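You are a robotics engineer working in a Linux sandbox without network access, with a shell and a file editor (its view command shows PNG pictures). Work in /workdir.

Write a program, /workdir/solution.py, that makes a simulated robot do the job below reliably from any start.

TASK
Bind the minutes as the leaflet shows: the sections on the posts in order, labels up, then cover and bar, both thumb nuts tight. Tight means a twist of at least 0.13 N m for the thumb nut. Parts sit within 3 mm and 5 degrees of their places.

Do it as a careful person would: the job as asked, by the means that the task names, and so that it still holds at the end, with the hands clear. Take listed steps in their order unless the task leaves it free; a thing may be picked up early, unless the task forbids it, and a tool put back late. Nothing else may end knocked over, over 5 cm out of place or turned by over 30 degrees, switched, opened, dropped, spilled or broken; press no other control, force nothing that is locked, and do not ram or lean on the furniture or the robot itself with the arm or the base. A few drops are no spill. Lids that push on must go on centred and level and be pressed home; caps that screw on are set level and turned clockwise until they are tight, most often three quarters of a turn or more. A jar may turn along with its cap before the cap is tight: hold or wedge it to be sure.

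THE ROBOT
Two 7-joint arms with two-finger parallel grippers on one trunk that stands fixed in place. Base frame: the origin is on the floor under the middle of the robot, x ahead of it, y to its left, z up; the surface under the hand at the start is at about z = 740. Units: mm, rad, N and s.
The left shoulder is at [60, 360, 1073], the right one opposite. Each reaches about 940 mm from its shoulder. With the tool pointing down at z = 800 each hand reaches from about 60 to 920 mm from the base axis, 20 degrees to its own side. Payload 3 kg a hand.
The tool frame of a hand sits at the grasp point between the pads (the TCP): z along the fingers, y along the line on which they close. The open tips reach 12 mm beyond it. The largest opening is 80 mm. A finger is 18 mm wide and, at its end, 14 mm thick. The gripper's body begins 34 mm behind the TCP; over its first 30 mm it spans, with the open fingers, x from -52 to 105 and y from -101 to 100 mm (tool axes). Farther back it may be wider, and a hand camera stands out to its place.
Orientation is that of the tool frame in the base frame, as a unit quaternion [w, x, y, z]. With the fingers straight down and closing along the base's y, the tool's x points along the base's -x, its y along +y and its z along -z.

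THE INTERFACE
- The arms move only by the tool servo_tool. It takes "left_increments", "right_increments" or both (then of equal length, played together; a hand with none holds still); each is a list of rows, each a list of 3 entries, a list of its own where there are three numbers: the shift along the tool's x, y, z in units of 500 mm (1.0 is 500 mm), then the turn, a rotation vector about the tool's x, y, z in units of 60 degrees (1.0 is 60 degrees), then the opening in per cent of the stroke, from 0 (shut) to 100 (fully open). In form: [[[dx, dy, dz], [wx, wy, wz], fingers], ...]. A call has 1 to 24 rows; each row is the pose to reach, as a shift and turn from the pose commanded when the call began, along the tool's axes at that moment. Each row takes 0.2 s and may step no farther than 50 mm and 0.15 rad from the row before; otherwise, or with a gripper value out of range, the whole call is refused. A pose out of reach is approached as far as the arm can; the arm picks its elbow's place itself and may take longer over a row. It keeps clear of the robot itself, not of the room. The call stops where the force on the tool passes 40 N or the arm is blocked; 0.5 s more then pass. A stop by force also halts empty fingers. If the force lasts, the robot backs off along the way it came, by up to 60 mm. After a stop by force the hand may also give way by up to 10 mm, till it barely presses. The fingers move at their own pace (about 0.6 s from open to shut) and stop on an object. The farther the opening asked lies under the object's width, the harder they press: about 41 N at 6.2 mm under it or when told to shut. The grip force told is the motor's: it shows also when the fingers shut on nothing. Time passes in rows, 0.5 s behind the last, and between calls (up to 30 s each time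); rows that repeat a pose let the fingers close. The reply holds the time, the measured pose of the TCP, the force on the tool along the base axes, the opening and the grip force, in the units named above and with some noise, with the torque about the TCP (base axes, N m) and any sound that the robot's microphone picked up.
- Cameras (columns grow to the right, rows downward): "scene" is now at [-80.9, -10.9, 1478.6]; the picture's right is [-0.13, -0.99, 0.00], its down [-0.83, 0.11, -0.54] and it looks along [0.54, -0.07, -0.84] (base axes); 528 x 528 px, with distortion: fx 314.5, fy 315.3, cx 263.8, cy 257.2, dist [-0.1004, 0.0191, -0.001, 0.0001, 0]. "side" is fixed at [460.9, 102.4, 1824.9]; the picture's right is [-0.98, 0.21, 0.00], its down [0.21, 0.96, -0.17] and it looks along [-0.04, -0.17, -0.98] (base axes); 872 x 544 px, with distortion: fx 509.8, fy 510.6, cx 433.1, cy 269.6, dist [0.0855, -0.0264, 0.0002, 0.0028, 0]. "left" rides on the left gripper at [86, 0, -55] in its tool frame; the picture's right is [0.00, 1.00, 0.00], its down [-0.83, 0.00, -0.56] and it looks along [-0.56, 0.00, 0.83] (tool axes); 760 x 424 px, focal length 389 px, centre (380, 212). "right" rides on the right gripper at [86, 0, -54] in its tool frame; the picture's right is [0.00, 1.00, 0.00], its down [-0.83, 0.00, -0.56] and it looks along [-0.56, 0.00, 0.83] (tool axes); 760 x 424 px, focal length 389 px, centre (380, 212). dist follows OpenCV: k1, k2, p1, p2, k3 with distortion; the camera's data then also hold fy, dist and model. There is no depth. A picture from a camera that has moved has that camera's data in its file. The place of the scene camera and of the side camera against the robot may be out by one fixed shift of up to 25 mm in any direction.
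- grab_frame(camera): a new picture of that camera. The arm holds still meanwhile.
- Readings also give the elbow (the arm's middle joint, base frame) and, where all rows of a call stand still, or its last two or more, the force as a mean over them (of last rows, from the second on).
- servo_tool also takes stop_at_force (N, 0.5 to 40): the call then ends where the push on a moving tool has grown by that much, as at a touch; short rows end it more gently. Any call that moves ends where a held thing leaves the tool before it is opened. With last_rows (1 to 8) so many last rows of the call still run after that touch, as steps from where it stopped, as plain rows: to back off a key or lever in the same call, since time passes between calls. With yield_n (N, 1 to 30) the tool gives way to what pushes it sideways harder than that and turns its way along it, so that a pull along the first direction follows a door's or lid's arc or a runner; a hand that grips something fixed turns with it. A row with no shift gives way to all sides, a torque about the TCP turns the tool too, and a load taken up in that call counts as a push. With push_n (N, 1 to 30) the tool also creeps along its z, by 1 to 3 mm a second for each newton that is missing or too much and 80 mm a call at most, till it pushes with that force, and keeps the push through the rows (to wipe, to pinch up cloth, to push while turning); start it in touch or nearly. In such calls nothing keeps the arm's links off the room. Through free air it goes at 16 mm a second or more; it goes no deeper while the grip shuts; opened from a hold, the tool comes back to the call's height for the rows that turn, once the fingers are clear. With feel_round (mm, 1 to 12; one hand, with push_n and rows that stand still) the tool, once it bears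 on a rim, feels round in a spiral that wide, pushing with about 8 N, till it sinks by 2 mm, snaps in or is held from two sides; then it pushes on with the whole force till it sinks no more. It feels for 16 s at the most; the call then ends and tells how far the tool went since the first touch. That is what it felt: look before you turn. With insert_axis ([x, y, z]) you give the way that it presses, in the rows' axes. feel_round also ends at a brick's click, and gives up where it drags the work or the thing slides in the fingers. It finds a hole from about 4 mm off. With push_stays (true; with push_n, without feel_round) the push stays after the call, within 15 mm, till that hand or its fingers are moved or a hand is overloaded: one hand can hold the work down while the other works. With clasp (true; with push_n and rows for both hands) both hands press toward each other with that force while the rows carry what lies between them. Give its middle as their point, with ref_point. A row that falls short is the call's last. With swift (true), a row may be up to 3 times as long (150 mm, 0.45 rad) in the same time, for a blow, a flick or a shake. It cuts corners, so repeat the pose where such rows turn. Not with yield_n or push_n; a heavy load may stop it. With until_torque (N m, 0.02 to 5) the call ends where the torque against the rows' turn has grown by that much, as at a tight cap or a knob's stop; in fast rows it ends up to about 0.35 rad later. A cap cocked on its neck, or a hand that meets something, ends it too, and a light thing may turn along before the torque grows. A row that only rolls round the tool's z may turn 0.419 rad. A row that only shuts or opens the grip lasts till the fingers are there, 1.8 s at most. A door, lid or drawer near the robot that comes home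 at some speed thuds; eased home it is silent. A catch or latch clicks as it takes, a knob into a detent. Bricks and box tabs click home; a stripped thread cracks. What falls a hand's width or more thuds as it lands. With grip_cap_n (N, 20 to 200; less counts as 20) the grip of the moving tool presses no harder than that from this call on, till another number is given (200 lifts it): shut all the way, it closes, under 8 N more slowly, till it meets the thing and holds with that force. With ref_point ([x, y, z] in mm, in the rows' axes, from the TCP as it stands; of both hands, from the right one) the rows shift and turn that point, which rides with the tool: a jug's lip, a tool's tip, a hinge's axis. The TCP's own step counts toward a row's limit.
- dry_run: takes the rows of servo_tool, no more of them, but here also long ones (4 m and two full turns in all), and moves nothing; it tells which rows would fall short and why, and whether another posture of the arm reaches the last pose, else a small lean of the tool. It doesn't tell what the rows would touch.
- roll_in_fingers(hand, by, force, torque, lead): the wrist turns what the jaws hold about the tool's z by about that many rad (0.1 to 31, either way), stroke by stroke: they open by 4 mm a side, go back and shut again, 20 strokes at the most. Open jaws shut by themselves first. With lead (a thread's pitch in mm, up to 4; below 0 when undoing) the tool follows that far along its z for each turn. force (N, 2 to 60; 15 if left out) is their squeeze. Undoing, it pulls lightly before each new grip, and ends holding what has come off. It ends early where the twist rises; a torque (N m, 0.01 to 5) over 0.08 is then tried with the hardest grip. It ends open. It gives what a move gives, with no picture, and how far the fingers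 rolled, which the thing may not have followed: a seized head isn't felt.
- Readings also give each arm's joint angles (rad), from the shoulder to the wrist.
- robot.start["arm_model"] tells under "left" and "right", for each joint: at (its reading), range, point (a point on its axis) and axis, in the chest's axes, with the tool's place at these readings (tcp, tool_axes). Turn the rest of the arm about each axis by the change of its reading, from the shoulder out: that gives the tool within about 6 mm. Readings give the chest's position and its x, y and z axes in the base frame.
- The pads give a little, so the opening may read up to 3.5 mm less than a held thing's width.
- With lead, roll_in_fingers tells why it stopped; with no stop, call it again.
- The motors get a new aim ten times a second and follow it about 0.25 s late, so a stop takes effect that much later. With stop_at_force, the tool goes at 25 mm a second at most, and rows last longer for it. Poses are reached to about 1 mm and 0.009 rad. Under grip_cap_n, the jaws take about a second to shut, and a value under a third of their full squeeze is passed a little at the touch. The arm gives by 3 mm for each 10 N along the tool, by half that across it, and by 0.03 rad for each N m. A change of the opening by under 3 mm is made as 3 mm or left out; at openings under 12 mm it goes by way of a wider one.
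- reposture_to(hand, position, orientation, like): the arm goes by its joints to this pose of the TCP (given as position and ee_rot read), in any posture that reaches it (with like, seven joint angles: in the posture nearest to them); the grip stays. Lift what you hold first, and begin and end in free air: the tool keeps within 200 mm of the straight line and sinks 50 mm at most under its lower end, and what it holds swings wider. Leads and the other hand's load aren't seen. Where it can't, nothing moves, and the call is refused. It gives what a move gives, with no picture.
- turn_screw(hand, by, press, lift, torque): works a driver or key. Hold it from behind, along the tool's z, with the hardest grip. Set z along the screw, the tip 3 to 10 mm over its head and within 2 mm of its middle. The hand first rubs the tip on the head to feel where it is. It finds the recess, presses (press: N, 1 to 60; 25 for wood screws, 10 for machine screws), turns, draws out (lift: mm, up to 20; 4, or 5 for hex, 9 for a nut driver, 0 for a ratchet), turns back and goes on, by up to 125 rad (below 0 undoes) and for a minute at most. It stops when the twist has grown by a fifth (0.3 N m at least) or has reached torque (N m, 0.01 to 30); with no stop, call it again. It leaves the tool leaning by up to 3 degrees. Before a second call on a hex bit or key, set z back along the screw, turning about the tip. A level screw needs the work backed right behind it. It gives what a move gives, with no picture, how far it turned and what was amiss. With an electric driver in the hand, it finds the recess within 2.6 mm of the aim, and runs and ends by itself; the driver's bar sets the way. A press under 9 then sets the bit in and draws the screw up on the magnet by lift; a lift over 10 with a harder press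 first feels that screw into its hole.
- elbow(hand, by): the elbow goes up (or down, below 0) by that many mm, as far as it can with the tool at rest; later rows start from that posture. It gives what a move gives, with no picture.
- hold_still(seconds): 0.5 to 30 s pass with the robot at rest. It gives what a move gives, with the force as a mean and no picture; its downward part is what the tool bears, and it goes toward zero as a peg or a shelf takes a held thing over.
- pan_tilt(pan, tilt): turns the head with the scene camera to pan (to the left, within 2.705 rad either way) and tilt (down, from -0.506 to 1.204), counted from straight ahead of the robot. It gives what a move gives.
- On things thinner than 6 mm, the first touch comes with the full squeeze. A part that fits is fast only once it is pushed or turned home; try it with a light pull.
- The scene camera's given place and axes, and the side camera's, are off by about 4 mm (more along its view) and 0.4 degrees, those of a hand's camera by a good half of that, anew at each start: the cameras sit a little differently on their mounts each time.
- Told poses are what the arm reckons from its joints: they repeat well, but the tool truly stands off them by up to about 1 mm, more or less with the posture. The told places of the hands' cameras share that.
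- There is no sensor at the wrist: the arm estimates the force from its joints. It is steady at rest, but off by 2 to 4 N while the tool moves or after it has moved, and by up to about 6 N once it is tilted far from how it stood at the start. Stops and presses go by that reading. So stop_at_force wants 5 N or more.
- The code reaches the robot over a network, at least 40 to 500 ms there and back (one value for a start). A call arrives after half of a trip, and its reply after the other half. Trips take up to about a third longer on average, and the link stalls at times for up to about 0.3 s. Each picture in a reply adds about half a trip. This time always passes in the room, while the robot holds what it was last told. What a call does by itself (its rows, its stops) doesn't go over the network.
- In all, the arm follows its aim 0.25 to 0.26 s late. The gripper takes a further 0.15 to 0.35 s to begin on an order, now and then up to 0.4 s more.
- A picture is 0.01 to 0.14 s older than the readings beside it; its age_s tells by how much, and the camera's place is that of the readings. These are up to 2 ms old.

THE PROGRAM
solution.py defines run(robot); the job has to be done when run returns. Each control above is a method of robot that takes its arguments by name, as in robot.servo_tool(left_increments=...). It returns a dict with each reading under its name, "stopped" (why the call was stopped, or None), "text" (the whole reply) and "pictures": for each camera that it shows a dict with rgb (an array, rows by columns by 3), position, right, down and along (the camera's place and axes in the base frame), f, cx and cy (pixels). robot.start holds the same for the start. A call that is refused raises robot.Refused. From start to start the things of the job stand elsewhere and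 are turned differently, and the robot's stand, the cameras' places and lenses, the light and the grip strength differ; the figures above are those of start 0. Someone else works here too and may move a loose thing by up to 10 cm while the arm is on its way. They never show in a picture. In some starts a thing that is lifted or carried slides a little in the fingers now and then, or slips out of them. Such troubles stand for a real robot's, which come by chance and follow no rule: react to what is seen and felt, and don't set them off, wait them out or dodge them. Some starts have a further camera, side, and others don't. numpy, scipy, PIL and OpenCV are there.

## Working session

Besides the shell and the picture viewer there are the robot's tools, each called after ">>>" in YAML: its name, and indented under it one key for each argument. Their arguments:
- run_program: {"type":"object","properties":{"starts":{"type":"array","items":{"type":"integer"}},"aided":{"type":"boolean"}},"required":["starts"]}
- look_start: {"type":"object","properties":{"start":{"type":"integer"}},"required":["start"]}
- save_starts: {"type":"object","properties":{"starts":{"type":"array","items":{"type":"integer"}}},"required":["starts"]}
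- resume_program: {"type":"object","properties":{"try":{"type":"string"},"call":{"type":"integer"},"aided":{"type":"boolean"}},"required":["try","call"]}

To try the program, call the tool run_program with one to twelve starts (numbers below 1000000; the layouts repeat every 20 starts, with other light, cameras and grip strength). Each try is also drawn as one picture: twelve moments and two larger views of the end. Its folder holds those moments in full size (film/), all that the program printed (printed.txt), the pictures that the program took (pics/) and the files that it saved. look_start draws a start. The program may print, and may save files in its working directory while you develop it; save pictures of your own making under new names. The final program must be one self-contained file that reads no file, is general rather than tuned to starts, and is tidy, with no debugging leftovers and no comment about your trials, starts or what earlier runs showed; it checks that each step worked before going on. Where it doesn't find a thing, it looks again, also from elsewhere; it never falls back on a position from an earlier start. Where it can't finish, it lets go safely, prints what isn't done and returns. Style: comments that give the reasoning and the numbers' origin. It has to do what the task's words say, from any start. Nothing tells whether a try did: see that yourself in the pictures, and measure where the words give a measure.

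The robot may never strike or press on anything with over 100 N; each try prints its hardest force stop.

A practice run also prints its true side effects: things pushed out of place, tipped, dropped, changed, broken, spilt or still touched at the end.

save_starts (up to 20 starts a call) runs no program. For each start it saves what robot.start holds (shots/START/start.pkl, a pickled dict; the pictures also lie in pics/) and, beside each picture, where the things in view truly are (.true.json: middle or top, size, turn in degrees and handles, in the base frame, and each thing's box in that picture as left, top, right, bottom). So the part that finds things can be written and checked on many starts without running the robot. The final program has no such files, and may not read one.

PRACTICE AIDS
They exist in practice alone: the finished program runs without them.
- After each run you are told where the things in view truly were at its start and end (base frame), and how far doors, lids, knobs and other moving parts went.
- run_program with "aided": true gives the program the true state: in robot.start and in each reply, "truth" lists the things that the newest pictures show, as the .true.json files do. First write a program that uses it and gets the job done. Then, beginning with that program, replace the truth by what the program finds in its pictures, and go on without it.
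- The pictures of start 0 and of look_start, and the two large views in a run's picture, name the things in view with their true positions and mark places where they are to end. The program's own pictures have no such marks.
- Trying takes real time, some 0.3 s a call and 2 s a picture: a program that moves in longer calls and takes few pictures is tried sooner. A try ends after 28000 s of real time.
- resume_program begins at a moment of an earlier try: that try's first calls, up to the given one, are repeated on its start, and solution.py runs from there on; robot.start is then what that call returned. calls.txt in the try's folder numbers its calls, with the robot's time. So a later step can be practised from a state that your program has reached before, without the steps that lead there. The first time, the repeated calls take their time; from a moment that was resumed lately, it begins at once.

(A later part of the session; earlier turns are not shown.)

```bash
cd /workdir && cat mk.sh && wc -l src/* tools/*.py && cat src/a_core.py
```

```text
#!/bin/sh
# usage: mk.sh [experiment]; without one, the final program
cd /workdir
if [ -n "$1" ]; then cat src/[a-y]_*.py tools/dev.py tools/$1.py > solution.py; else cat src/[a-z]_*.py | grep -v '# DBG$' > solution.py; fi
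python -m py_compile solution.py
   223 src/a_core.py
    52 src/b_see.py
   225 src/c_find.py
   266 src/d_job.py
    43 src/e_fallen.py
   169 src/f_sheets.py
   270 src/g_nuts.py
    16 src/z_run.py
    25 tools/al.py
    14 tools/crop.py
    48 tools/dev.py
    16 tools/e1.py
    20 tools/e2.py
    19 tools/e3.py
    20 tools/e4.py
    28 tools/e5.py
    17 tools/eh.py
     7 tools/lg.py
    51 tools/lib0.py
    13 tools/mont.py
    17 tools/pk.py
    12 tools/summ.py
    13 tools/t1.py
    13 tools/t10.py
     4 tools/t11.py
     6 tools/t12.py
     9 tools/t13.py
    16 tools/t14.py
    22 tools/t15.py
    22 tools/t16.py
    24 tools/t17.py
    19 tools/t18.py
    11 tools/t2.py
    29 tools/t3.py
     7 tools/t4.py
    23 tools/t5.py
    17 tools/t6.py
    20 tools/t7.py
    13 tools/t8.py
    13 tools/t9.py
     5 tools/x1.py
    37 tools/x10.py
    27 tools/x2.py
    20 tools/x3.py
    21 tools/x4.py
     5 tools/x5.py
    14 tools/x6.py
    47 tools/x7.py
    10 tools/x8.py
    43 tools/x9.py
  2081 total
import cv2
import numpy as np
from scipy import ndimage
from scipy.optimize import least_squares, linear_sum_assignment
from scipy.spatial.transform import Rotation

X, Y, Z = np.eye(3)
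DOWN = np.diag([-1.0, 1.0, -1.0])   # fingers down, closing along y, camera toward the robot

# Sizes of the kit in mm, as measured from pictures. Heights count from the board's top.
BOARD_T = 9.0
BOARD_Z = 740.0 + BOARD_T           # on the table; refined from the post tips
PLATE = (216.0, 152.0)              # back and cover: along the spine, across it
PLATE_T, SECTION_T = 3.0, 5.0
SECTION_LENGTH, SECTION_HEIGHT = 210.0, 150.0
HOLE_TO_EDGE = 138.0                # from the line of the holes to the far edge, in all sheets
POST_TO_SPINE, POST_GAP, POST_H = 14.0, 80.0, 50.0
POST_R, POST_TOP_R, POST_CHAMFER = 2.5, 1.6, 1.4
HOLE_R = 2.8
BAR, BAR_T, BAR_TOP = (180.0, 20.0), 4.0, 16.0
NUT_R, NUT_H, NUT_HOLE_R = 12.0, 14.0, 2.5
SLOT_PITCH, TAB_WIDTH = 39.0, 35.0
LEAFLET_NORMAL = np.array([-0.82, 0.0, 0.57])   # it leans back by 35 degrees
SECTIONS = 6
PAIR = np.array([[-POST_GAP / 2, 0, 0], [POST_GAP / 2, 0, 0]])   # two posts or holes, from their middle


class Trouble(Exception):
    """A step failed in a way that the program cannot mend."""


class Dropped(Exception):
    """What a hand held has slipped out of it."""


# ---------------------------------------------------------------- geometry

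def rot(axis, degrees):
    return Rotation.from_rotvec(np.radians(degrees) * np.asarray(axis, float)).as_matrix()


def unit(v):
    return np.asarray(v, float) / np.linalg.norm(v)


def angle_between(R0, R1):
    return float(np.linalg.norm(Rotation.from_matrix(R0.T @ R1).as_rotvec()))


class Frame:
    """A level frame: an origin and a turn about the vertical, in degrees."""

    def __init__(self, origin, yaw=0.0):
        self.origin, self.yaw = np.array(origin, float), float(yaw)
        self.R = rot(Z, yaw)

    def at(self, x, y=0.0, z=0.0):
        return self.origin + self.R @ np.array([x, y, z], float)

    def points(self, local):
        return self.origin + np.asarray(local, float) @ self.R.T

    def local(self, p):
        return (np.asarray(p, float) - self.origin) @ self.R


# ---------------------------------------------------------------- pictures

def tint(rgb):
    """Log of red and of blue over green: a colour apart from its brightness."""
    rgb = np.log(np.asarray(rgb, np.float32) + 4.0)
    return rgb[..., ::2] - rgb[..., 1:2]


class View:
    """One picture with its camera. `mount` corrects the told place (3 mm, 3 rad, camera axes)."""

    def __init__(self, picture, mount=np.zeros(6)):
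        self.picture = picture
        self.rgb = np.asarray(picture["rgb"], np.float32)
        self.smooth = cv2.GaussianBlur(self.rgb, (0, 0), 0.6)
        self.red, self.blue = np.moveaxis(tint(self.smooth), -1, 0)
        self.light = self.smooth.mean(-1)
        self.f = np.array([picture["f"], picture.get("fy", picture["f"])], float)
        self.c = np.array([picture["cx"], picture["cy"]], float) - 0.5   # pixel centres
        self.told_axes = np.array([picture[k] for k in ("right", "down", "along")], float).T
        self.told_position = np.array(picture["position"], float)
        self.set_mount(mount)

    def set_mount(self, mount):
        self.position = self.told_position + self.told_axes @ mount[:3]
        self.axes = self.told_axes @ Rotation.from_rotvec(mount[3:]).as_matrix()

    def project(self, points):
        q = (np.asarray(points, float) - self.position) @ self.axes
        return q[..., :2] / np.maximum(q[..., 2:], 1e-3) * self.f + self.c

    def ray(self, pixels):
        q = (np.asarray(pixels, float) - self.c) / self.f
        return np.concatenate([q, np.ones(q.shape[:-1] + (1,))], -1) @ self.axes.T

    def on_plane(self, pixels, point, normal=Z):
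        d = self.ray(pixels)
        return self.position + d * ((point - self.position) @ normal / (d @ normal))[..., None]

    def sample(self, points, image=None):
        """Colours at 3D points (an array of rows by columns); NaN outside the picture."""
        uv = self.project(points).astype(np.float32)
        return cv2.remap(self.rgb if image is None else image, uv[..., 0], uv[..., 1],
                         cv2.INTER_LINEAR, borderValue=(np.nan,) * 4)


# ---------------------------------------------------------------- arms

CAMERA_AT = np.array([86.0, 0.0, -55.0])                    # in the tool frame
CAMERA_AXES = rot(Y, -34.2) @ rot(Z, 90)                    # right, down, along in the tool frame


def camera_pose(eye, target, right):
    """The tool pose that puts the hand camera at `eye`, looking at `target`."""
    along = unit(np.asarray(target, float) - eye)
    right = unit(right - along * (right @ along))
    R = np.array([right, np.cross(along, right), along]).T @ CAMERA_AXES.T
    return eye - R @ CAMERA_AT, R


class Arm:
    """One arm. Rows count from the commanded pose, so that pose is tracked beside the measured one."""

    def __init__(self, robot, side):
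        self.robot, self.side = robot, side
        self.mount, self.holding = np.zeros(6), False
        self.read(robot.start)
        self.sync()
        self.asked = float(np.clip(self.opening, 0, 80))

    def read(self, reply):
        w, x, y, z = reply[self.side + "_ee_rot"]
        self.R_now = Rotation.from_quat([x, y, z, w]).as_matrix()
        self.p_now = np.array(reply[self.side + "_position"], float)
        self.force = np.array(reply[self.side + "_force"], float)
        self.opening = float(reply[self.side + "_opening"])
        self.reply = reply
        return reply

    def sync(self):
        self.p, self.R = self.p_now.copy(), self.R_now.copy()

    def rows(self, poses, openings):
        return [[(self.R.T @ (p - self.p) / 500).tolist(),
                 (Rotation.from_matrix(self.R.T @ R).as_rotvec() / (np.pi / 3)).tolist(),
                 opening / 0.8] for (p, R), opening in zip(poses, openings)]

    def play(self, poses, openings=None, **options):
        """Runs poses as rows; returns why it stopped, or None."""
        openings = [self.asked] * len(poses) if openings is None else list(openings)
        for i in range(0, len(poses), 24):
            part = poses[i:i + 24]
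            rows = self.rows(part, openings[i:i + 24])
            self.read(self.robot.servo_tool(**{self.side + "_increments": rows}, **options))
            self.p, self.R = np.array(part[-1][0], float), part[-1][1]
            self.asked = float(openings[i:i + 24][-1])
            if self.holding and (self.opening < 1.0 or "left the tool" in (self.reply["stopped"] or "")):
                self.holding = False
                self.sync()
                raise Dropped
            # The arm gives by 3 mm for 10 N; what is beyond that, it could not reach.
            short = (np.linalg.norm(self.p_now - self.p) > 3 + 0.3 * np.linalg.norm(self.force)
                     or angle_between(self.R_now, self.R) > 0.08)
            if self.reply["stopped"] or short:
                self.sync()
                return self.reply["stopped"] or "fell short"
        return None

    def steps(self, way, step, turn):
        poses, (p0, R0) = [], (self.p, self.R)
        for p, R in way:
            w = Rotation.from_matrix(R0.T @ R).as_rotvec()
            n = max(1, int(np.ceil(max(np.linalg.norm(p - p0) / step, np.linalg.norm(w) / turn))))
            poses += [(p0 + (p - p0) * k / n, R0 @ Rotation.from_rotvec(w * k / n).as_matrix())
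                      for k in range(1, n + 1)]
            p0, R0 = p, R
        return poses

    def follow(self, way, step=40.0, turn=0.13, settle=0, **options):
        """Straight lines through (position, orientation) pairs; `settle` repeats the last row."""
        poses = self.steps(way, step, turn)
        return self.play(poses + poses[-1:] * settle, **options)

    def go(self, p, R=None, **options):
        return self.follow([(np.array(p, float), self.R if R is None else R)], **options)

    def travel(self, p, R, height, exact=True, **options):
        """Up to `height` if it is lower, over, and down to the pose. If `exact`, it has to get there."""
        top = max(height, p[2])
        way = [(np.r_[self.p[:2], top], self.R)] if self.p[2] < top - 1 else []
        stopped = self.follow(way + [(np.r_[p[:2], top], R), (np.array(p, float), R)], **options)
        if stopped and self.go(p, R, step=20.0, settle=2) and exact:
            raise Trouble(f"the {self.side} hand did not get to {np.round(p)}: {stopped}")

    def reaches(self, p, R):
        reply = self.robot.dry_run(**{self.side + "_increments": self.rows([(p, R)], [self.asked])})
        return "short" not in reply["text"]

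    def lift(self, by, **options):
        return self.go(self.p + by * Z, **options)

    def fingers(self, opening, rows=2, **options):
        return self.play([(self.p, self.R)] * rows, [opening] * rows, **options)

    def grip(self, width):
        """Shuts the fingers. They hold the thing if they stop near its width; the pads give a little."""
        self.fingers(0.0, rows=4)
        self.holding = max(width - 4.0, 1.0) < self.opening < width + 2.0
        return self.holding

    def release(self, opening):
        self.holding = False
        self.fingers(opening, rows=3)

    def look(self):
        reply = self.robot.grab_frame(camera=self.side)
        return View(reply["pictures"][self.side], self.mount)
```

```bash
cd /workdir && cat src/b_see.py src/c_find.py
```

```text
# ---------------------------------------------------------------- outlines

def circle(centre, radius, axes=np.eye(3), count=48):
    a = np.linspace(0, 2 * np.pi, count, endpoint=False)
    return centre + radius * (np.outer(np.cos(a), axes[:, 0]) + np.outer(np.sin(a), axes[:, 1]))


def outline(view, points, count=72):
    """Evenly spaced pixels round the silhouette of a convex body, and their outward normals."""
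    hull = cv2.convexHull(view.project(points).astype(np.float32))[:, 0].astype(float)
    hull = np.vstack([hull, hull[:1]])
    run = np.r_[0, np.cumsum(np.linalg.norm(np.diff(hull, axis=0), axis=1))]
    s = np.linspace(0, run[-1], count, endpoint=False)
    pixels = np.column_stack([np.interp(s, run, hull[:, k]) for k in (0, 1)])
    along = np.roll(pixels, -1, 0) - np.roll(pixels, 1, 0)
    normals = along[:, ::-1] * [1, -1] / np.linalg.norm(along, axis=1)[:, None]
    return pixels, normals * np.sign(np.sum(normals * (pixels - pixels.mean(0))))


def colours_at(image, pixels):
    flat = np.asarray(pixels, float).reshape(-1, 2)[:, ::-1].T
    found = [ndimage.map_coordinates(image[..., k], flat, order=1, mode="nearest") for k in range(3)]
    return np.stack(found, -1).reshape(np.shape(pixels)[:-1] + (3,))


def outline_score(image, pixels, normals, shifts):
    """How well an outline fits at each shift, from 0 to 1: a step across it, calm just outside."""
    at = pixels + np.asarray(shifts, float)[..., None, :]
    inner, outer, near, far = (colours_at(image, at + t * normals) for t in (-1.0, 1.0, 3.0, 8.0))
    step, *unrest = (np.linalg.norm(outer - other, axis=-1) for other in (inner, near, far))
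    return np.mean(step / (step + 0.8 * sum(unrest) + 8.0), -1)


def fit_outline(image, pixels, normals, reach):
    """The shift in pixels, at most `reach`, that lays an outline on the picture's edges, and its score."""
    grid = np.stack(np.mgrid[-reach:reach + 1, -reach:reach + 1], -1).reshape(-1, 2).astype(float)
    scores = outline_score(image, pixels, normals, grid)
    shift, score = grid[np.argmax(scores)], float(scores.max())
    # To a fraction of a pixel: along each normal, the edge is where the colour has gone half the
    # way from the outside's. Blur makes things look a little larger or smaller, so the size is free.
    t, fit = np.arange(3.0, -1.6, -0.25), np.r_[shift, 0.0]
    for _ in range(3):
        across = colours_at(image, pixels[:, None] + fit[:2] + (t + fit[2])[:, None] * normals[:, None])
        change = np.linalg.norm(across - across[:, :3].mean(1, keepdims=True), axis=-1)
        change = np.maximum.accumulate(change, axis=1) + 1e-6 * np.arange(len(t))
        edge = np.array([np.interp(c[-1] / 2, c, t) for c in change])
        trust = change[:, -1] / (change[:, -1] + 12.0)
        fit = fit + least_squares(lambda s: np.r_[trust * (normals @ s[:2] + s[2] - edge), 0.5 * (fit[2] + s[2])],
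                                  np.zeros(3), loss="soft_l1", f_scale=0.3).x
    return fit[:2], score


# ---------------------------------------------------------------- finding the parts

def patches(view, mask, z):
    """The mask's patches laid on the level plane z, each as (frame, length, width, filled share)."""
    mask = cv2.morphologyEx(mask.astype(np.uint8), cv2.MORPH_OPEN, np.ones((3, 3), np.uint8))
    for contour in cv2.findContours(mask, cv2.RETR_EXTERNAL, cv2.CHAIN_APPROX_NONE)[0]:
        if len(contour) < 20 or view.ray(contour[:, 0])[:, 2].max() > -0.2:
            continue
        points = view.on_plane(contour[:, 0], z * Z)[:, :2].astype(np.float32)
        middle, (a, b), yaw = cv2.minAreaRect(points)
        yaw = (yaw + (0 if a >= b else 90) + 90) % 180 - 90
        yield Frame([*middle, z], yaw), max(a, b), min(a, b), cv2.contourArea(points) / max(a * b, 1)


# The direction of each colour in the plane of tint(), in degrees; they lie 26 or more apart.
HUES = {"red": -15, "orange": -58, "yellow": -84, "green": -128, "blue": 151, "purple": 48, "navy": 100}


def hue_gaps(red, blue):
    """Degrees between a tint and each of HUES, along the last axis."""
    hue = np.degrees(np.arctan2(blue, red))[..., None]
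    return np.abs((hue - np.array(list(HUES.values())) + 180) % 360 - 180)


def coloured(red, blue, colour, level):
    """Where tints are of one of HUES, and stronger than `level`."""
    nearest = np.argmin(hue_gaps(red, blue), -1)
    return (nearest == list(HUES).index(colour)) & (np.hypot(red, blue) > level)


def sheet_masks(view, colour):
    """Masks of a sheet's colour, at several levels since light and cameras differ. Navy is too
    weak a colour for a steady hue; the blue section has far less red in it."""
    if colour == "navy":
        return ((view.blue > level) & (view.red > -0.5) for level in (0.12, 0.05, 0.2, -0.02))
    return (coloured(view.red, view.blue, colour, level) for level in (0.5, 0.35, 0.65, 0.25))


def find_spine(view, colour, z):
    """The middle of the left long edge of a sheet that lies level, as a frame. A section is 6 mm
    shorter than the cover, and its tab makes it 9 mm wider."""
    for mask in sheet_masks(view, colour):
        for frame, length, width, filled in patches(view, mask, z):
            if abs(length - PLATE[0]) < 14 and abs(width - PLATE[1]) < 14 and filled > 0.8:
                return Frame(frame.at(0, width / 2), frame.yaw)
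    return None


def lies_flat(view, top, colour):
    """Whether a sheet lies on the posts with its label up. `top` is the frame between the posts
    where its upper face should be; a sheet that hangs 4 mm higher seems to end short of the spine."""
    def colours(xs, ys):
        return view.sample(top.points([[[x, y, 0] for x in xs] for y in ys]), cv2.blur(view.smooth, (7, 1)))
    face = colours(range(-100, 101, 5), range(-132, -19, 4))
    own = np.nanmedian(tint(face), (0, 1))
    label = np.mean(face.min(-1) > 1.5 * np.nanmedian(face.min(-1)))        # a fifth of the face
    # Glare changes the colour along the spine, so each place there is compared with its neighbour.
    inner, outer = colours((-80, -70, -60, -20, 0, 20, 60, 70, 80), (3.0, 9.5)) + 4.0
    at_spine = np.mean(np.abs(np.log(outer / inner)).max(1) < 0.15)
    print("flat", own, round(label, 2), round(at_spine, 2))  # DBG
    return hue_gaps(*own)[list(HUES).index(colour)] < 35 and label > 0.06 and at_spine > 0.7


def find_bars(view, z):
    """What may be the bar: grey strips, lighter than the board and less yellow than the rests."""
    grey = (np.abs(view.red) < 0.25) & (view.blue > -0.25) & (view.blue < 0.12)
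    for level in np.median(view.light) * np.array([1.3, 1.15, 1.5, 1.0, 1.8, 2.3]):
        for frame, length, width, filled in patches(view, grey & (view.light > level), z):
            if abs(length - BAR[0]) < 14 and abs(width - BAR[1]) < 6 and filled > 0.75:
                yield frame


def pixels_per_mm(view, point):
    return view.f[0] / ((point - view.position) @ view.axes[:, 2])


def find_hole(view, centre, reach_mm, radius=HOLE_R, axes=np.eye(3)):
    """The pixel of a round hole's middle, sought round the guess `centre`, and the fit's score."""
    pixels, normals = outline(view, circle(centre, radius, axes), 36)
    shift, score = fit_outline(view.smooth, pixels, normals, int(np.ceil(reach_mm * pixels_per_mm(view, centre))))
    return view.project(centre) + shift, score


def find_tip(view, top, reach_mm, stripes=None):
    """The same for the top of a post, by the silhouette of its bright, threaded end. Edges behind
    it that run in the direction `stripes`, such as a label's, are taken out of the picture first."""
    body = np.vstack([circle(top, POST_TOP_R), circle(top - POST_CHAMFER * Z, POST_R),
                      circle(top - 8 * Z, POST_R)])
    pixels, normals = outline(view, body)
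    aim, image = view.project(top), view.smooth
    keep = normals @ unit(view.project(top - Z) - aim) < 0.35
    if stripes is not None:
        step, size = view.project(top + stripes) - aim, image.shape[1::-1]
        beside = [cv2.warpAffine(image, np.column_stack([np.eye(2), mm * step]), size) for mm in (-13, -7, 7, 13)]
        image = image - np.median(beside + [image], 0)
    shift, score = fit_outline(image, pixels[keep], normals[keep],
                               int(np.ceil(reach_mm * pixels_per_mm(view, top))))
    return aim + shift, score


def fit_nut(view, top, reach_mm):
    """The middle of a nut's top face near the guess `top`, and the fit's score. It is 0 unless
    there is a yellowish disc with a dark hole."""
    for reach in (reach_mm, 1.5):
        pixels, normals = outline(view, np.vstack([circle(top, NUT_R), circle(top - NUT_H * Z, NUT_R)]))
        aim = view.project(top)
        keep = normals @ (view.project(top - Z) - aim) <= 0.02
        hole = outline(view, circle(top, NUT_HOLE_R), 24)
        shift, score = fit_outline(view.smooth, np.vstack([pixels[keep], hole[0]]),
                                   np.vstack([normals[keep], hole[1]]),
                                   int(np.ceil(reach * pixels_per_mm(view, top))))
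        top = view.on_plane(aim + shift, top)
    face = view.sample(circle(top, 0.6 * NUT_R)[None], view.smooth)[0]
    middle = view.sample(circle(top, 0.7)[None], view.smooth)[0]
    is_nut = np.mean(tint(face)[:, 1] < -0.3) > 0.9 and middle.mean() < 0.8 * face.mean()
    return top, score * is_nut


def find_nuts(view, z):
    """The tops of the nuts that lie flat, laid on the level plane z."""
    found, brass = [], (view.blue < -0.55) & (view.red > 0.0) & (view.red < 0.5)
    for frame, length, width, _ in patches(view, brass, z):
        if 16 < width < 36 and length < 56:
            top, score = fit_nut(view, frame.origin, 10.0)
            if score > 0.2 and all(np.linalg.norm(top - other) > NUT_R for other in found):
                found.append(top)
    return found


def triangulate(views, pixels):
    """The point nearest to the rays through one pixel of each view."""
    across = [np.eye(3) - np.outer(d, d) for d in (unit(v.ray(at)) for v, at in zip(views, pixels))]
    return np.linalg.solve(sum(across), sum(a @ v.position for a, v in zip(across, views)))


def fit_pair(view, pixels, middle, axes):
    """Two holes or tips from their pixels. Their known gap gives the distance; they may be turned
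    about the z of `axes`. Returns their middle and that turn in degrees."""
    def miss(q):
        return (view.project(q[:3] + PAIR @ (axes @ rot(Z, q[3])).T) - pixels).ravel()
    q = least_squares(miss, np.r_[middle, 0.0]).x
    return q[:3], float(q[3])


def read_leaflet(view, foot):
    """The sections' colours in the leaflet's order, or None. `foot` is a frame on the line before
    which the leaflet stands. Each step draws the new sheet in full colour, the older ones pale."""
    rows, columns = np.indices(view.light.shape)
    pixels = np.dstack([columns, rows])
    behind = foot.local(view.on_plane(pixels, foot.at(0, 0, SECTION_HEIGHT + 15)))[..., 0] > -25
    strength, name = np.hypot(view.red, view.blue), np.argmin(hue_gaps(view.red, view.blue), -1)
    places = []
    for k in range(SECTIONS):
        mask = behind & (name == k) & (strength > 0.3)
        if mask.sum() < 200:
            return None
        mask = ndimage.binary_opening(mask & (strength > 0.7 * np.percentile(strength[mask], 90)))
        labels, count = ndimage.label(mask)
        largest = labels == 1 + np.argmax(np.bincount(labels.ravel(), minlength=2)[1:])
        if count == 0 or largest.sum() < 150:
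            return None
        page = view.on_plane(pixels[largest].mean(0), foot.at(40), foot.R @ LEAFLET_NORMAL)
        places.append(foot.local(page)[1:] * [-1, 1])          # to the right and up, for a reader
    # The six steps fill two rows of three; the page may stand askew, so find the rows' slope first.
    def rows_at(turn):
        turned = np.array(places) @ rot(Z, turn)[:2, :2]
        by_height = np.argsort(-turned[:, 1]).reshape(2, 3)
        spread = np.ptp(turned[by_height, 1], axis=1).max()
        return spread, [k for row in by_height for k in row[np.argsort(turned[row, 0])]]
    spread, order = min(rows_at(turn) for turn in range(-25, 26))
    return [list(HUES)[k] for k in order] if spread < 20 else None


def edge_map(view, frame, reach_x, reach_y, navy=False):
    """How well the top edge of an upright sheet fits at each place of a level frame, from 0 to 1.
    A section shows its white pages there, the cover its navy. Returns ys, xs and the map."""
    length, width = (PLATE[0], PLATE_T) if navy else (SECTION_LENGTH, SECTION_T)
    half = int(length / 4)
    xs = 2.0 * np.arange(-half - reach_x // 2, half + reach_x // 2 + 1)
    ys = 0.5 * np.arange(-2 * reach_y - 20, 2 * reach_y + 21)
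    grid = frame.points(np.dstack([*np.meshgrid(xs, ys), np.zeros((len(ys), len(xs)))]))
    level = view.sample(grid, 100 * view.blue if navy else view.smooth.min(-1))
    side = int(width + 3)
    ridge = np.nan_to_num(np.minimum(level - np.roll(level, side, 0), level - np.roll(level, -side, 0)))
    ridge = np.maximum(ridge, 0) / (np.abs(ridge) + 12.0)
    fit = ndimage.uniform_filter(ndimage.uniform_filter1d(ridge, 3, 0), (int(2 * width) - 3, 2 * half + 1))
    return ys[20:-20], xs[half:-half], fit[20:-20, half:-half]


def find_edge(view, guess, reach_x, reach_y, navy=False):
    """The frame at the middle of one sheet's top edge, and the fit's score."""
    best = None
    for turn in (0.0, -1.0, 1.0):
        frame = Frame(guess.origin, guess.yaw + turn)
        ys, xs, fit = edge_map(view, frame, reach_x, reach_y, navy)
        i, j = np.unravel_index(np.argmax(fit), fit.shape)
        if best is None or fit[i, j] > best[1] + 0.02:
            best = Frame(frame.at(xs[j], ys[i]), frame.yaw), float(fit[i, j])
    return best


def find_edges(view, guess):
    """The top edges of all sections in the rack, the nearest to the binder first."""
    best = 0.0, []
    for turn in np.arange(-12.0, 12.1, 1.0):
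        frame = Frame(guess.origin, guess.yaw + turn)
        ys, xs, fit = edge_map(view, frame, 100, 220)
        profile = fit.max(1)
        peaks = np.flatnonzero((profile == ndimage.maximum_filter1d(profile, 81)) & (profile > 0.3))
        peaks = np.sort(peaks[np.argsort(-profile[peaks])[:SECTIONS]])[::-1]
        if profile[peaks].sum() > best[0]:
            best = profile[peaks].sum(), [Frame(frame.at(xs[np.argmax(fit[i])], ys[i]), frame.yaw) for i in peaks]
    return best[1]


def face_and_tab(view, edge):
    """From the label's side: the tint of a section's face, and the x of its index tab's middle."""
    xs = np.arange(-100.0, 101.0, 2.0)
    face, above = (view.sample(edge.points([[[x, SECTION_T / 2, z] for x in xs] for z in zs]), view.smooth)
                   for zs in ((-6, -9, -12), (5, 6.5, 8)))
    colour = np.nanmedian(tint(face).reshape(-1, 2), 0)
    gap = np.nan_to_num(np.linalg.norm(tint(above) - colour, axis=-1).mean(0), nan=1.0)
    return colour, xs[np.argmin(ndimage.uniform_filter1d(gap, int(TAB_WIDTH / 2), mode="constant", cval=1.0))]
```

```bash
cd /workdir && cat src/d_job.py src/e_fallen.py
```

```text
# ---------------------------------------------------------------- the job

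HIGH = 1120.0           # a hand at this height clears the leaflet, the tallest thing here
CARRY = 326.0           # over the board: a hanging sheet's foot is then 15 mm over the other tabs
CARRY_LOW = 200.0       # the same where only the rack's 40 mm plates are in its way
LOW = 90.0              # over the board: fingertips and a held nut clear the posts and their nuts
ROOM = 300.0            # from the posts to the rack, for the tilted hand and its wrist
HOOK_TILT = 35.0        # steeper, a hole's rim slides off the post's flat top
SHEET_GRIP = 9.0        # from a sheet's edge in to the TCP: the whole pad is on it
NUT_GRIP = 2.5          # from a nut's top up to the TCP; the fingertips stay 4 mm over the board
TIGHT = 0.13            # N m, as the task asks
FINGER, FINGER_TIP = (18.0, 14.0), 12.0     # a fingertip's width and thickness; its end beyond the TCP
ACROSS = rot(Z, -90) @ DOWN                 # fingers down, closing along x, camera on the left
# The hand as boxes in the tool frame: the fingertips (open by 40 mm), the fingers and the body.
HAND = np.array([[[-9, -34, -34], [9, 34, 12]], [[-14, -50, -99], [14, 50, -12]],
                 [[-52, -101, -300], [105, 101, -34]]])


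def thickness_of(colour):
    return PLATE_T if colour == "navy" else SECTION_T


class Bench:
    """What is known of the things on the board, and how it is found out."""

    def __init__(self, robot):
        self.robot = robot
        self.left, self.right = Arm(robot, "left"), Arm(robot, "right")
        self.floor = BOARD_Z        # height of the board's top
        self.top = "navy"           # colour of the uppermost sheet on the posts
        self.stack = PLATE_T        # height of the sheets on the posts, with the back
        self.posts = None           # frame between the two tips; its y points to the spine
        self.home = None            # where that frame was at first
        self.rack = None            # frame on the board, in the slot nearest to the binder
        self.slots = {}             # colour: (frame on the top edge, x of the tab), while in the rack
        self.rests = None           # frame on the bar's top while it lay on its rests
        self.bar = None             # the same frame, as long as the bar is loose
        self.nuts = []              # tops of the loose nuts
        self.nut_on = [False, False]

    def look_from(self, arm, eye, target, right=Y, height=0.0, **options):
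        """A picture tells its own place, so it does no harm if the arm falls a little short."""
        arm.travel(*camera_pose(np.array(eye, float), target, right), height, exact=False, **options)
        return arm.look()

    def park(self, arm):
        side = 1.0 if arm is self.left else -1.0
        arm.travel(np.array([420.0, 430.0 * side, HIGH]), DOWN, HIGH, exact=False)

    def board(self, x, y, z=0.0):
        """A point over the board, counted from the posts' first place."""
        return self.home.at(x, y, z - POST_H)

    # ------------------------------------------------------------ the binder

    def find_binder(self):
        """Finds the binder from high above, by the sheet on top."""
        near = np.array([480.0, 80.0]) if self.posts is None else self.posts.at(0, -60)[:2]
        for x, y in near + [(0, 0), (0, -140), (120, -20), (-100, -20), (0, 140)]:
            view = self.look_from(self.left, [x - 100, y, self.floor + 480], [x, y, self.floor], height=HIGH)
            spine = find_spine(view, self.top, self.floor + self.stack)
            if spine is not None:
                self.posts = Frame(spine.at(0, -POST_TO_SPINE, POST_H - self.stack), spine.yaw)
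                return
        raise Trouble("the binder is not in sight")

    def watch_pose(self):
        """From here the left camera looks along the holes of a tilted sheet, clear of the right hand."""
        return camera_pose(self.posts.at(0, 118, 130), self.posts.at(0, -12, 0), self.posts.R @ X)

    def feel_tips(self, P):
        """Steep views leave the height in doubt by 2 mm, so two fingertips rest on the posts' tips."""
        hand = self.left
        hand.asked = POST_GAP - FINGER[1]
        hand.travel(P.at(0, 0, FINGER_TIP + 8), P.R @ ACROSS, P.origin[2] + 45)
        hand.lift(-12, step=3.0, settle=2)
        height, touched = hand.p_now[2] - FINGER_TIP, hand.p_now[2] - hand.p[2] > 0.8
        hand.asked = 80.0
        hand.lift(40)
        return height if touched else None

    def calibrate(self):
        """The left camera sits some mm off its told place, and the posts want half a mm. Seen from
        four sides, the two tips tell both where they are and where the camera is."""
        P, views = self.posts, []
        for p, R in ((P.at(15, 0, 45), P.R @ DOWN), (P.at(0, -15, 45), P.R @ ACROSS),
                     (P.at(-15, 0, 45), P.R @ rot(Z, -150) @ DOWN), self.watch_pose()):
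            self.left.travel(p, R, P.origin[2] + (45 if views else 150), exact=False, settle=3)
            views.append(self.left.look())

        def tips_at(q):
            for view in views:
                view.set_mount(q[:6])
            return Frame(q[6:9], q[9]).points(PAIR)

        def miss(q, height, doubt):
            tips = tips_at(q)
            seen = np.ravel([view.project(tips) - at for view, at in zip(views, pixels)])
            # In units of what is to be expected: 0.5 px, and 2.5 mm and 0.004 rad for the mount.
            return np.r_[seen / 0.5, q[:3] / 2.5, q[3:6] / 0.004, (q[8] - height) / doubt]

        def solve(q, height, doubt):
            return least_squares(miss, q, x_scale="jac", loss="soft_l1", f_scale=2.0, args=(height, doubt))
        # The second round seeks the tips only where the first puts them; that mends a false find.
        q = np.r_[self.left.mount, P.origin, P.yaw]
        for reach in (8.0, 3.0):
            tips = tips_at(q)
            pixels = [[find_tip(view, top, reach)[0] for top in tips] for view in views]
            fit = solve(q, P.origin[2], 2.0)
            q = fit.x
            print("calibration", q.round(3), np.abs(fit.fun).max().round(1))  # DBG
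        height = self.feel_tips(Frame(q[6:9], q[9])) if np.abs(fit.fun).max() < 5 else None
        if height is None:
            return False
        q = solve(q, height, 0.15).x
        print("calibration", q.round(3))  # DBG
        self.left.mount, self.posts, self.floor = q[:6], Frame(q[6:9], q[9]), height - POST_H
        return True

    def see_posts(self, view, reach):
        """Follows the posts as the loose binder shifts. The tips' gap has to give their known height."""
        P = self.posts
        found = [find_tip(view, top, reach, P.R @ X) for top in P.points(PAIR)]
        pixels = np.array([pixel for pixel, _ in found])
        seen, turn = fit_pair(view, pixels, P.origin, P.R)
        print("posts", (seen - P.origin).round(1), round(turn, 2), [round(s, 2) for _, s in found])  # DBG
        if min(score for _, score in found) < 0.45 or abs(seen[2] - P.origin[2]) > 1.2 or abs(turn) > reach:
            return False
        self.posts = Frame(view.on_plane(pixels, P.origin).mean(0), P.yaw + turn)
        return True

    def measure_posts(self, reach=5.0):
        """Measures the posts from the watching pose, and returns that picture."""
        for attempt, (x, y) in enumerate(((0, 118), (0, 70), (0, 118), (30, 90), (-30, 118))):
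            if attempt in (2, 4):
                self.find_binder()
            P = self.posts
            view = self.look_from(self.left, P.at(x, y, 130), P.at(x, y - 130), P.R @ X, P.origin[2] + 45, settle=3)
            if self.see_posts(view, 12.0 if attempt else reach):
                return view
        raise Trouble("the posts are not in sight")

    # ------------------------------------------------------------ leaflet and rack

    def leaflet_foot(self):
        """The leaflet stands behind the board, whose far edge is 125 mm from the binder's middle."""
        return Frame(self.board(140, 0), self.home.yaw)

    def read_order(self):
        for x, y, z in ((-85, -50, 410), (-120, 20, 440), (-120, -120, 440), (-160, -50, 480)):
            view = self.look_from(self.left, self.board(x, y, z), self.board(295, y, 150), self.home.R @ Y,
                                  self.floor + 300)
            order = read_leaflet(view, self.leaflet_foot())
            if order:
                return order
        raise Trouble("the leaflet could not be read")

    def read_rack(self):
        """Which colour stands in which slot. The cover is in the slot that shows no white pages."""
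        guess = Frame(self.board(-15, -320, SECTION_HEIGHT), self.home.yaw)
        for x, y in ((-110, 200), (-60, 160), (-140, 240), (-25, 200), (-110, 100)):
            view = self.look_from(self.right, guess.at(x, y, 255), guess.at(5, y - 190), guess.R @ Y, HIGH)
            edges = find_edges(view, guess)
            if len(edges) < SECTIONS:
                continue
            first = edges[0]
            local = first.local([edge.origin for edge in edges])
            index = np.round(-local[:, 1] / SLOT_PITCH).astype(int)
            if np.abs(local[:, 1] + index * SLOT_PITCH).max() > 8 or index[-1] > SECTIONS:
                continue
            middle = np.median(local[:, 0])
            edges = [Frame(first.at(middle, y), first.yaw) for y in local[:, 1]]
            colours, tabs = zip(*(face_and_tab(view, edge) for edge in edges))
            gaps = hue_gaps(*np.transpose(colours))[:, :SECTIONS]
            which, names = linear_sum_assignment(np.nan_to_num(gaps, nan=180.0) ** 2)
            print("rack", edges[0].origin, first.yaw, gaps[which, names].round(), np.array(tabs))  # DBG
            if gaps[which, names].max() < 40:
                self.slots = {list(HUES)[n]: (edges[k], tabs[k]) for k, n in zip(which, names)}
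                free = min(set(range(SECTIONS + 1)) - set(index))
                self.slots["navy"] = Frame(first.at(middle, -free * SLOT_PITCH, 2), first.yaw), None
                self.rack = Frame(first.at(middle, 0, -SECTION_HEIGHT), first.yaw)
                return
        raise Trouble("the sections in the rack could not be told apart")

    # ------------------------------------------------------------ bar and nuts

    def survey_left(self):
        """Views of the board's left part, where the bar and the nuts lie; each from a new place."""
        self.left.asked = 80.0
        for x, y, z in ((-15, 150, 430), (40, 220, 380), (40, 60, 380), (-60, 220, 400), (-60, -40, 430)):
            yield self.look_from(self.left, self.board(x - 70, y, z), self.board(x, y), self.home.R @ Y,
                                 self.floor + 200)

    def look_close(self, point, R):
        """A picture from 50 mm short of a grip. Parts and posts are all measured from this offset,
        so what is left of the camera's error is the same for both and drops out."""
        self.left.travel(point + R @ [-20, 0, -50], R, self.floor + LOW, settle=3)
        return self.left.look()

    def find_bar(self):
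        """The bar is the strip with two dark holes; the board's edge can look like it, but has none."""
        for view in self.survey_left():
            for z in (BAR_TOP, self.stack + BAR_T):
                for strip in find_bars(view, self.floor + z):
                    holes = [find_hole(view, hole, 4.0) for hole in strip.points(PAIR)]
                    print("strip", strip.origin, strip.yaw, [round(s, 2) for _, s in holes])  # DBG
                    if min(score for _, score in holes) > 0.55:
                        self.bar = strip
                        return view
        raise Trouble("the bar is not in sight")

    def find_nuts(self):
        """Seeks the loose nuts; one that has fallen may lie on the binder."""
        self.nuts = []
        for view in self.survey_left():
            for top in find_nuts(view, self.floor + NUT_H):
                raised = view.on_plane(view.project(top), top + self.stack * Z)
                x, y, _ = self.posts.local(raised)
                if abs(x) < PLATE[0] / 2 and -HOLE_TO_EDGE < y < POST_TO_SPINE:
                    top = raised
                known = self.nuts + [tip for tip, on in zip(self.posts.points(PAIR), self.nut_on) if on]
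                if all(np.linalg.norm((top - other)[:2]) > 1.5 * NUT_R for other in known):
                    self.nuts.append(top)
            if len(self.nuts) >= self.nut_on.count(False):
                return
        if not self.nuts:
            raise Trouble("no loose thumb nut is in sight")

    def see_nut(self, view, guess):
        """The top of the nut near `guess`, or None. Its size in the picture tells whether it lies
        lower, beside the board."""
        top = min(find_nuts(view, guess[2]) or [guess], key=lambda top: np.linalg.norm(top - guess))
        top, score = fit_nut(view, top, 6.0)
        lower, lower_score = fit_nut(view, view.on_plane(view.project(top), guess - BOARD_T * Z), 2.0)
        if lower_score > score + 0.03:
            top, score = lower, lower_score
        print("nut", top - guess, round(score, 2))  # DBG
        return top if score > 0.3 and np.linalg.norm(top - guess) < 20 else None

    def obstacles(self, others):
        """Points on top of what stands on and behind the board, with the nuts at `others`."""
        def grid(xs, ys, z):
            return [[x, y, z] for x in np.arange(xs[0], xs[1] + 1, 4.0) for y in np.arange(ys[0], ys[1] + 1, 4.0)]
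        points = [self.posts.points(grid((-108, 108), (-138, 14), self.stack - POST_H))]
        points += [circle(tip + 4 * Z, NUT_R) if on else circle(tip, POST_R)
                   for tip, on in zip(self.posts.points(PAIR), self.nut_on)]
        points += [circle(top, NUT_R) for top in others]
        points += [self.rests.points(grid((x - 6, x + 6), (-30, 30), -BAR_T)) for x in (-65, 65)]
        if self.bar is not None:
            points.append(self.bar.points(grid((-90, 90), (-10, 10), 0)))
        page = [[0.7 * (z + BOARD_T), y, z] for y in range(-400, 401, 20) for z in range(0, 260, 10)]
        return np.vstack(points + [self.leaflet_foot().points(page)])

    def nut_grips(self, top, others):
        """Orientations of the hand for gripping a nut, the roomiest and plainest first."""
        points, ranked = self.obstacles(others), []
        points = points[points[:, 2] > top[2] - NUT_H + 2]      # not what it lies on
        for yaw in range(-165, 16, 15):
            for lean in (0, -8, 8, -15, 15):
                R = self.home.R @ rot(Z, yaw) @ DOWN @ rot(Y, lean)
                q = (points - top - NUT_GRIP * Z) @ R
                room = min(np.maximum(low - q, q - high).max(1).min() for low, high in HAND)
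                ranked.append((min(room, 12.0) - 0.25 * abs(lean) - 0.01 * abs(yaw), R))
        return [R for _, R in sorted(ranked, key=lambda entry: -entry[0])]


class Fallen(Bench):
    """Getting hold of a sheet that has slipped out of the hand."""

    def drag(self, hand, spot, shift, turn=0.0):
        """Two fingertips press on a lying sheet at `spot` (a frame), and shift and turn it."""
        hand.asked = 50.0
        hand.travel(spot.at(0, 0, FINGER_TIP + 8), spot.R @ ACROSS, self.floor + CARRY_LOW)
        hand.lift(-20, step=4.0, stop_at_force=5)
        hand.go(hand.p + shift, rot(Z, turn) @ hand.R, step=6.0, turn=0.05, push_n=6)
        hand.sync()
        hand.lift(60)

    def tip_up(self, edge, outward, slope, gap, thickness):
        """Turns a lying sheet up about its foot, on one pad. `edge` is the place on the lower rim."""
        hand = self.right
        side = np.cross(outward, Z)                 # tilting about it raises the edge

        def pose(rise, lean, depth, squeeze):
            radial = rot(side, rise) @ outward
            rim = edge + SECTION_HEIGHT * (radial - rot(side, slope) @ outward)
            rim = rim + thickness * (np.sin(np.radians(rise)) - np.sin(np.radians(slope))) * outward
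            R = rot(side, -lean) @ Frame(edge, np.degrees(np.arctan2(*(side * np.sign(side[0]))[1::-1]))).R @ DOWN
            inward = rot(side, -lean) @ -outward
            return rim - squeeze * radial + (depth - FINGER_TIP) * R[:, 2] + 40 * inward, R
        lean = float(np.clip(np.degrees(np.arcsin(min(gap / 2 / FINGER[1], 1))), 5.5, 30))
        depth = min((gap - 15 * np.sin(np.radians(lean))) / np.cos(np.radians(lean)), 10.0)
        hand.asked = 80.0
        p, R = pose(slope, lean, depth, 0)
        hand.travel(p + 8 * outward + 8 * Z, R, self.floor + CARRY_LOW, settle=2)
        hand.lift(-9, step=3.0, settle=2)
        print("down", hand.p_now - p, hand.force, lean, depth)  # DBG
        stopped = hand.go(hand.p - 40 * outward, step=2.0, stop_at_force=8)
        print("touch", stopped and stopped[:30], hand.p_now - p, hand.force)  # DBG
        edge = edge + ((hand.p_now - p) @ outward) * outward
        for rise in (slope + 2, slope + 5, slope + 10, slope + 15, slope + 22, 40):
            t = np.interp(rise, (slope, 40), (0, 1))
            hand.go(*pose(rise, np.interp(rise, (slope + 5, slope + 22), (lean, 35)),
                          np.interp(rise, (slope + 15, 40), (depth, 15)), np.interp(rise, (slope + 15, slope + 22), (1.0, 0))), step=3.0, turn=0.03)
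            print(rise, hand.force, T(hand, self.colour))  # DBG
        hand.fingers(0.0, rows=4)
        print(hand.opening, hand.force, T(hand, self.colour))  # DBG
```

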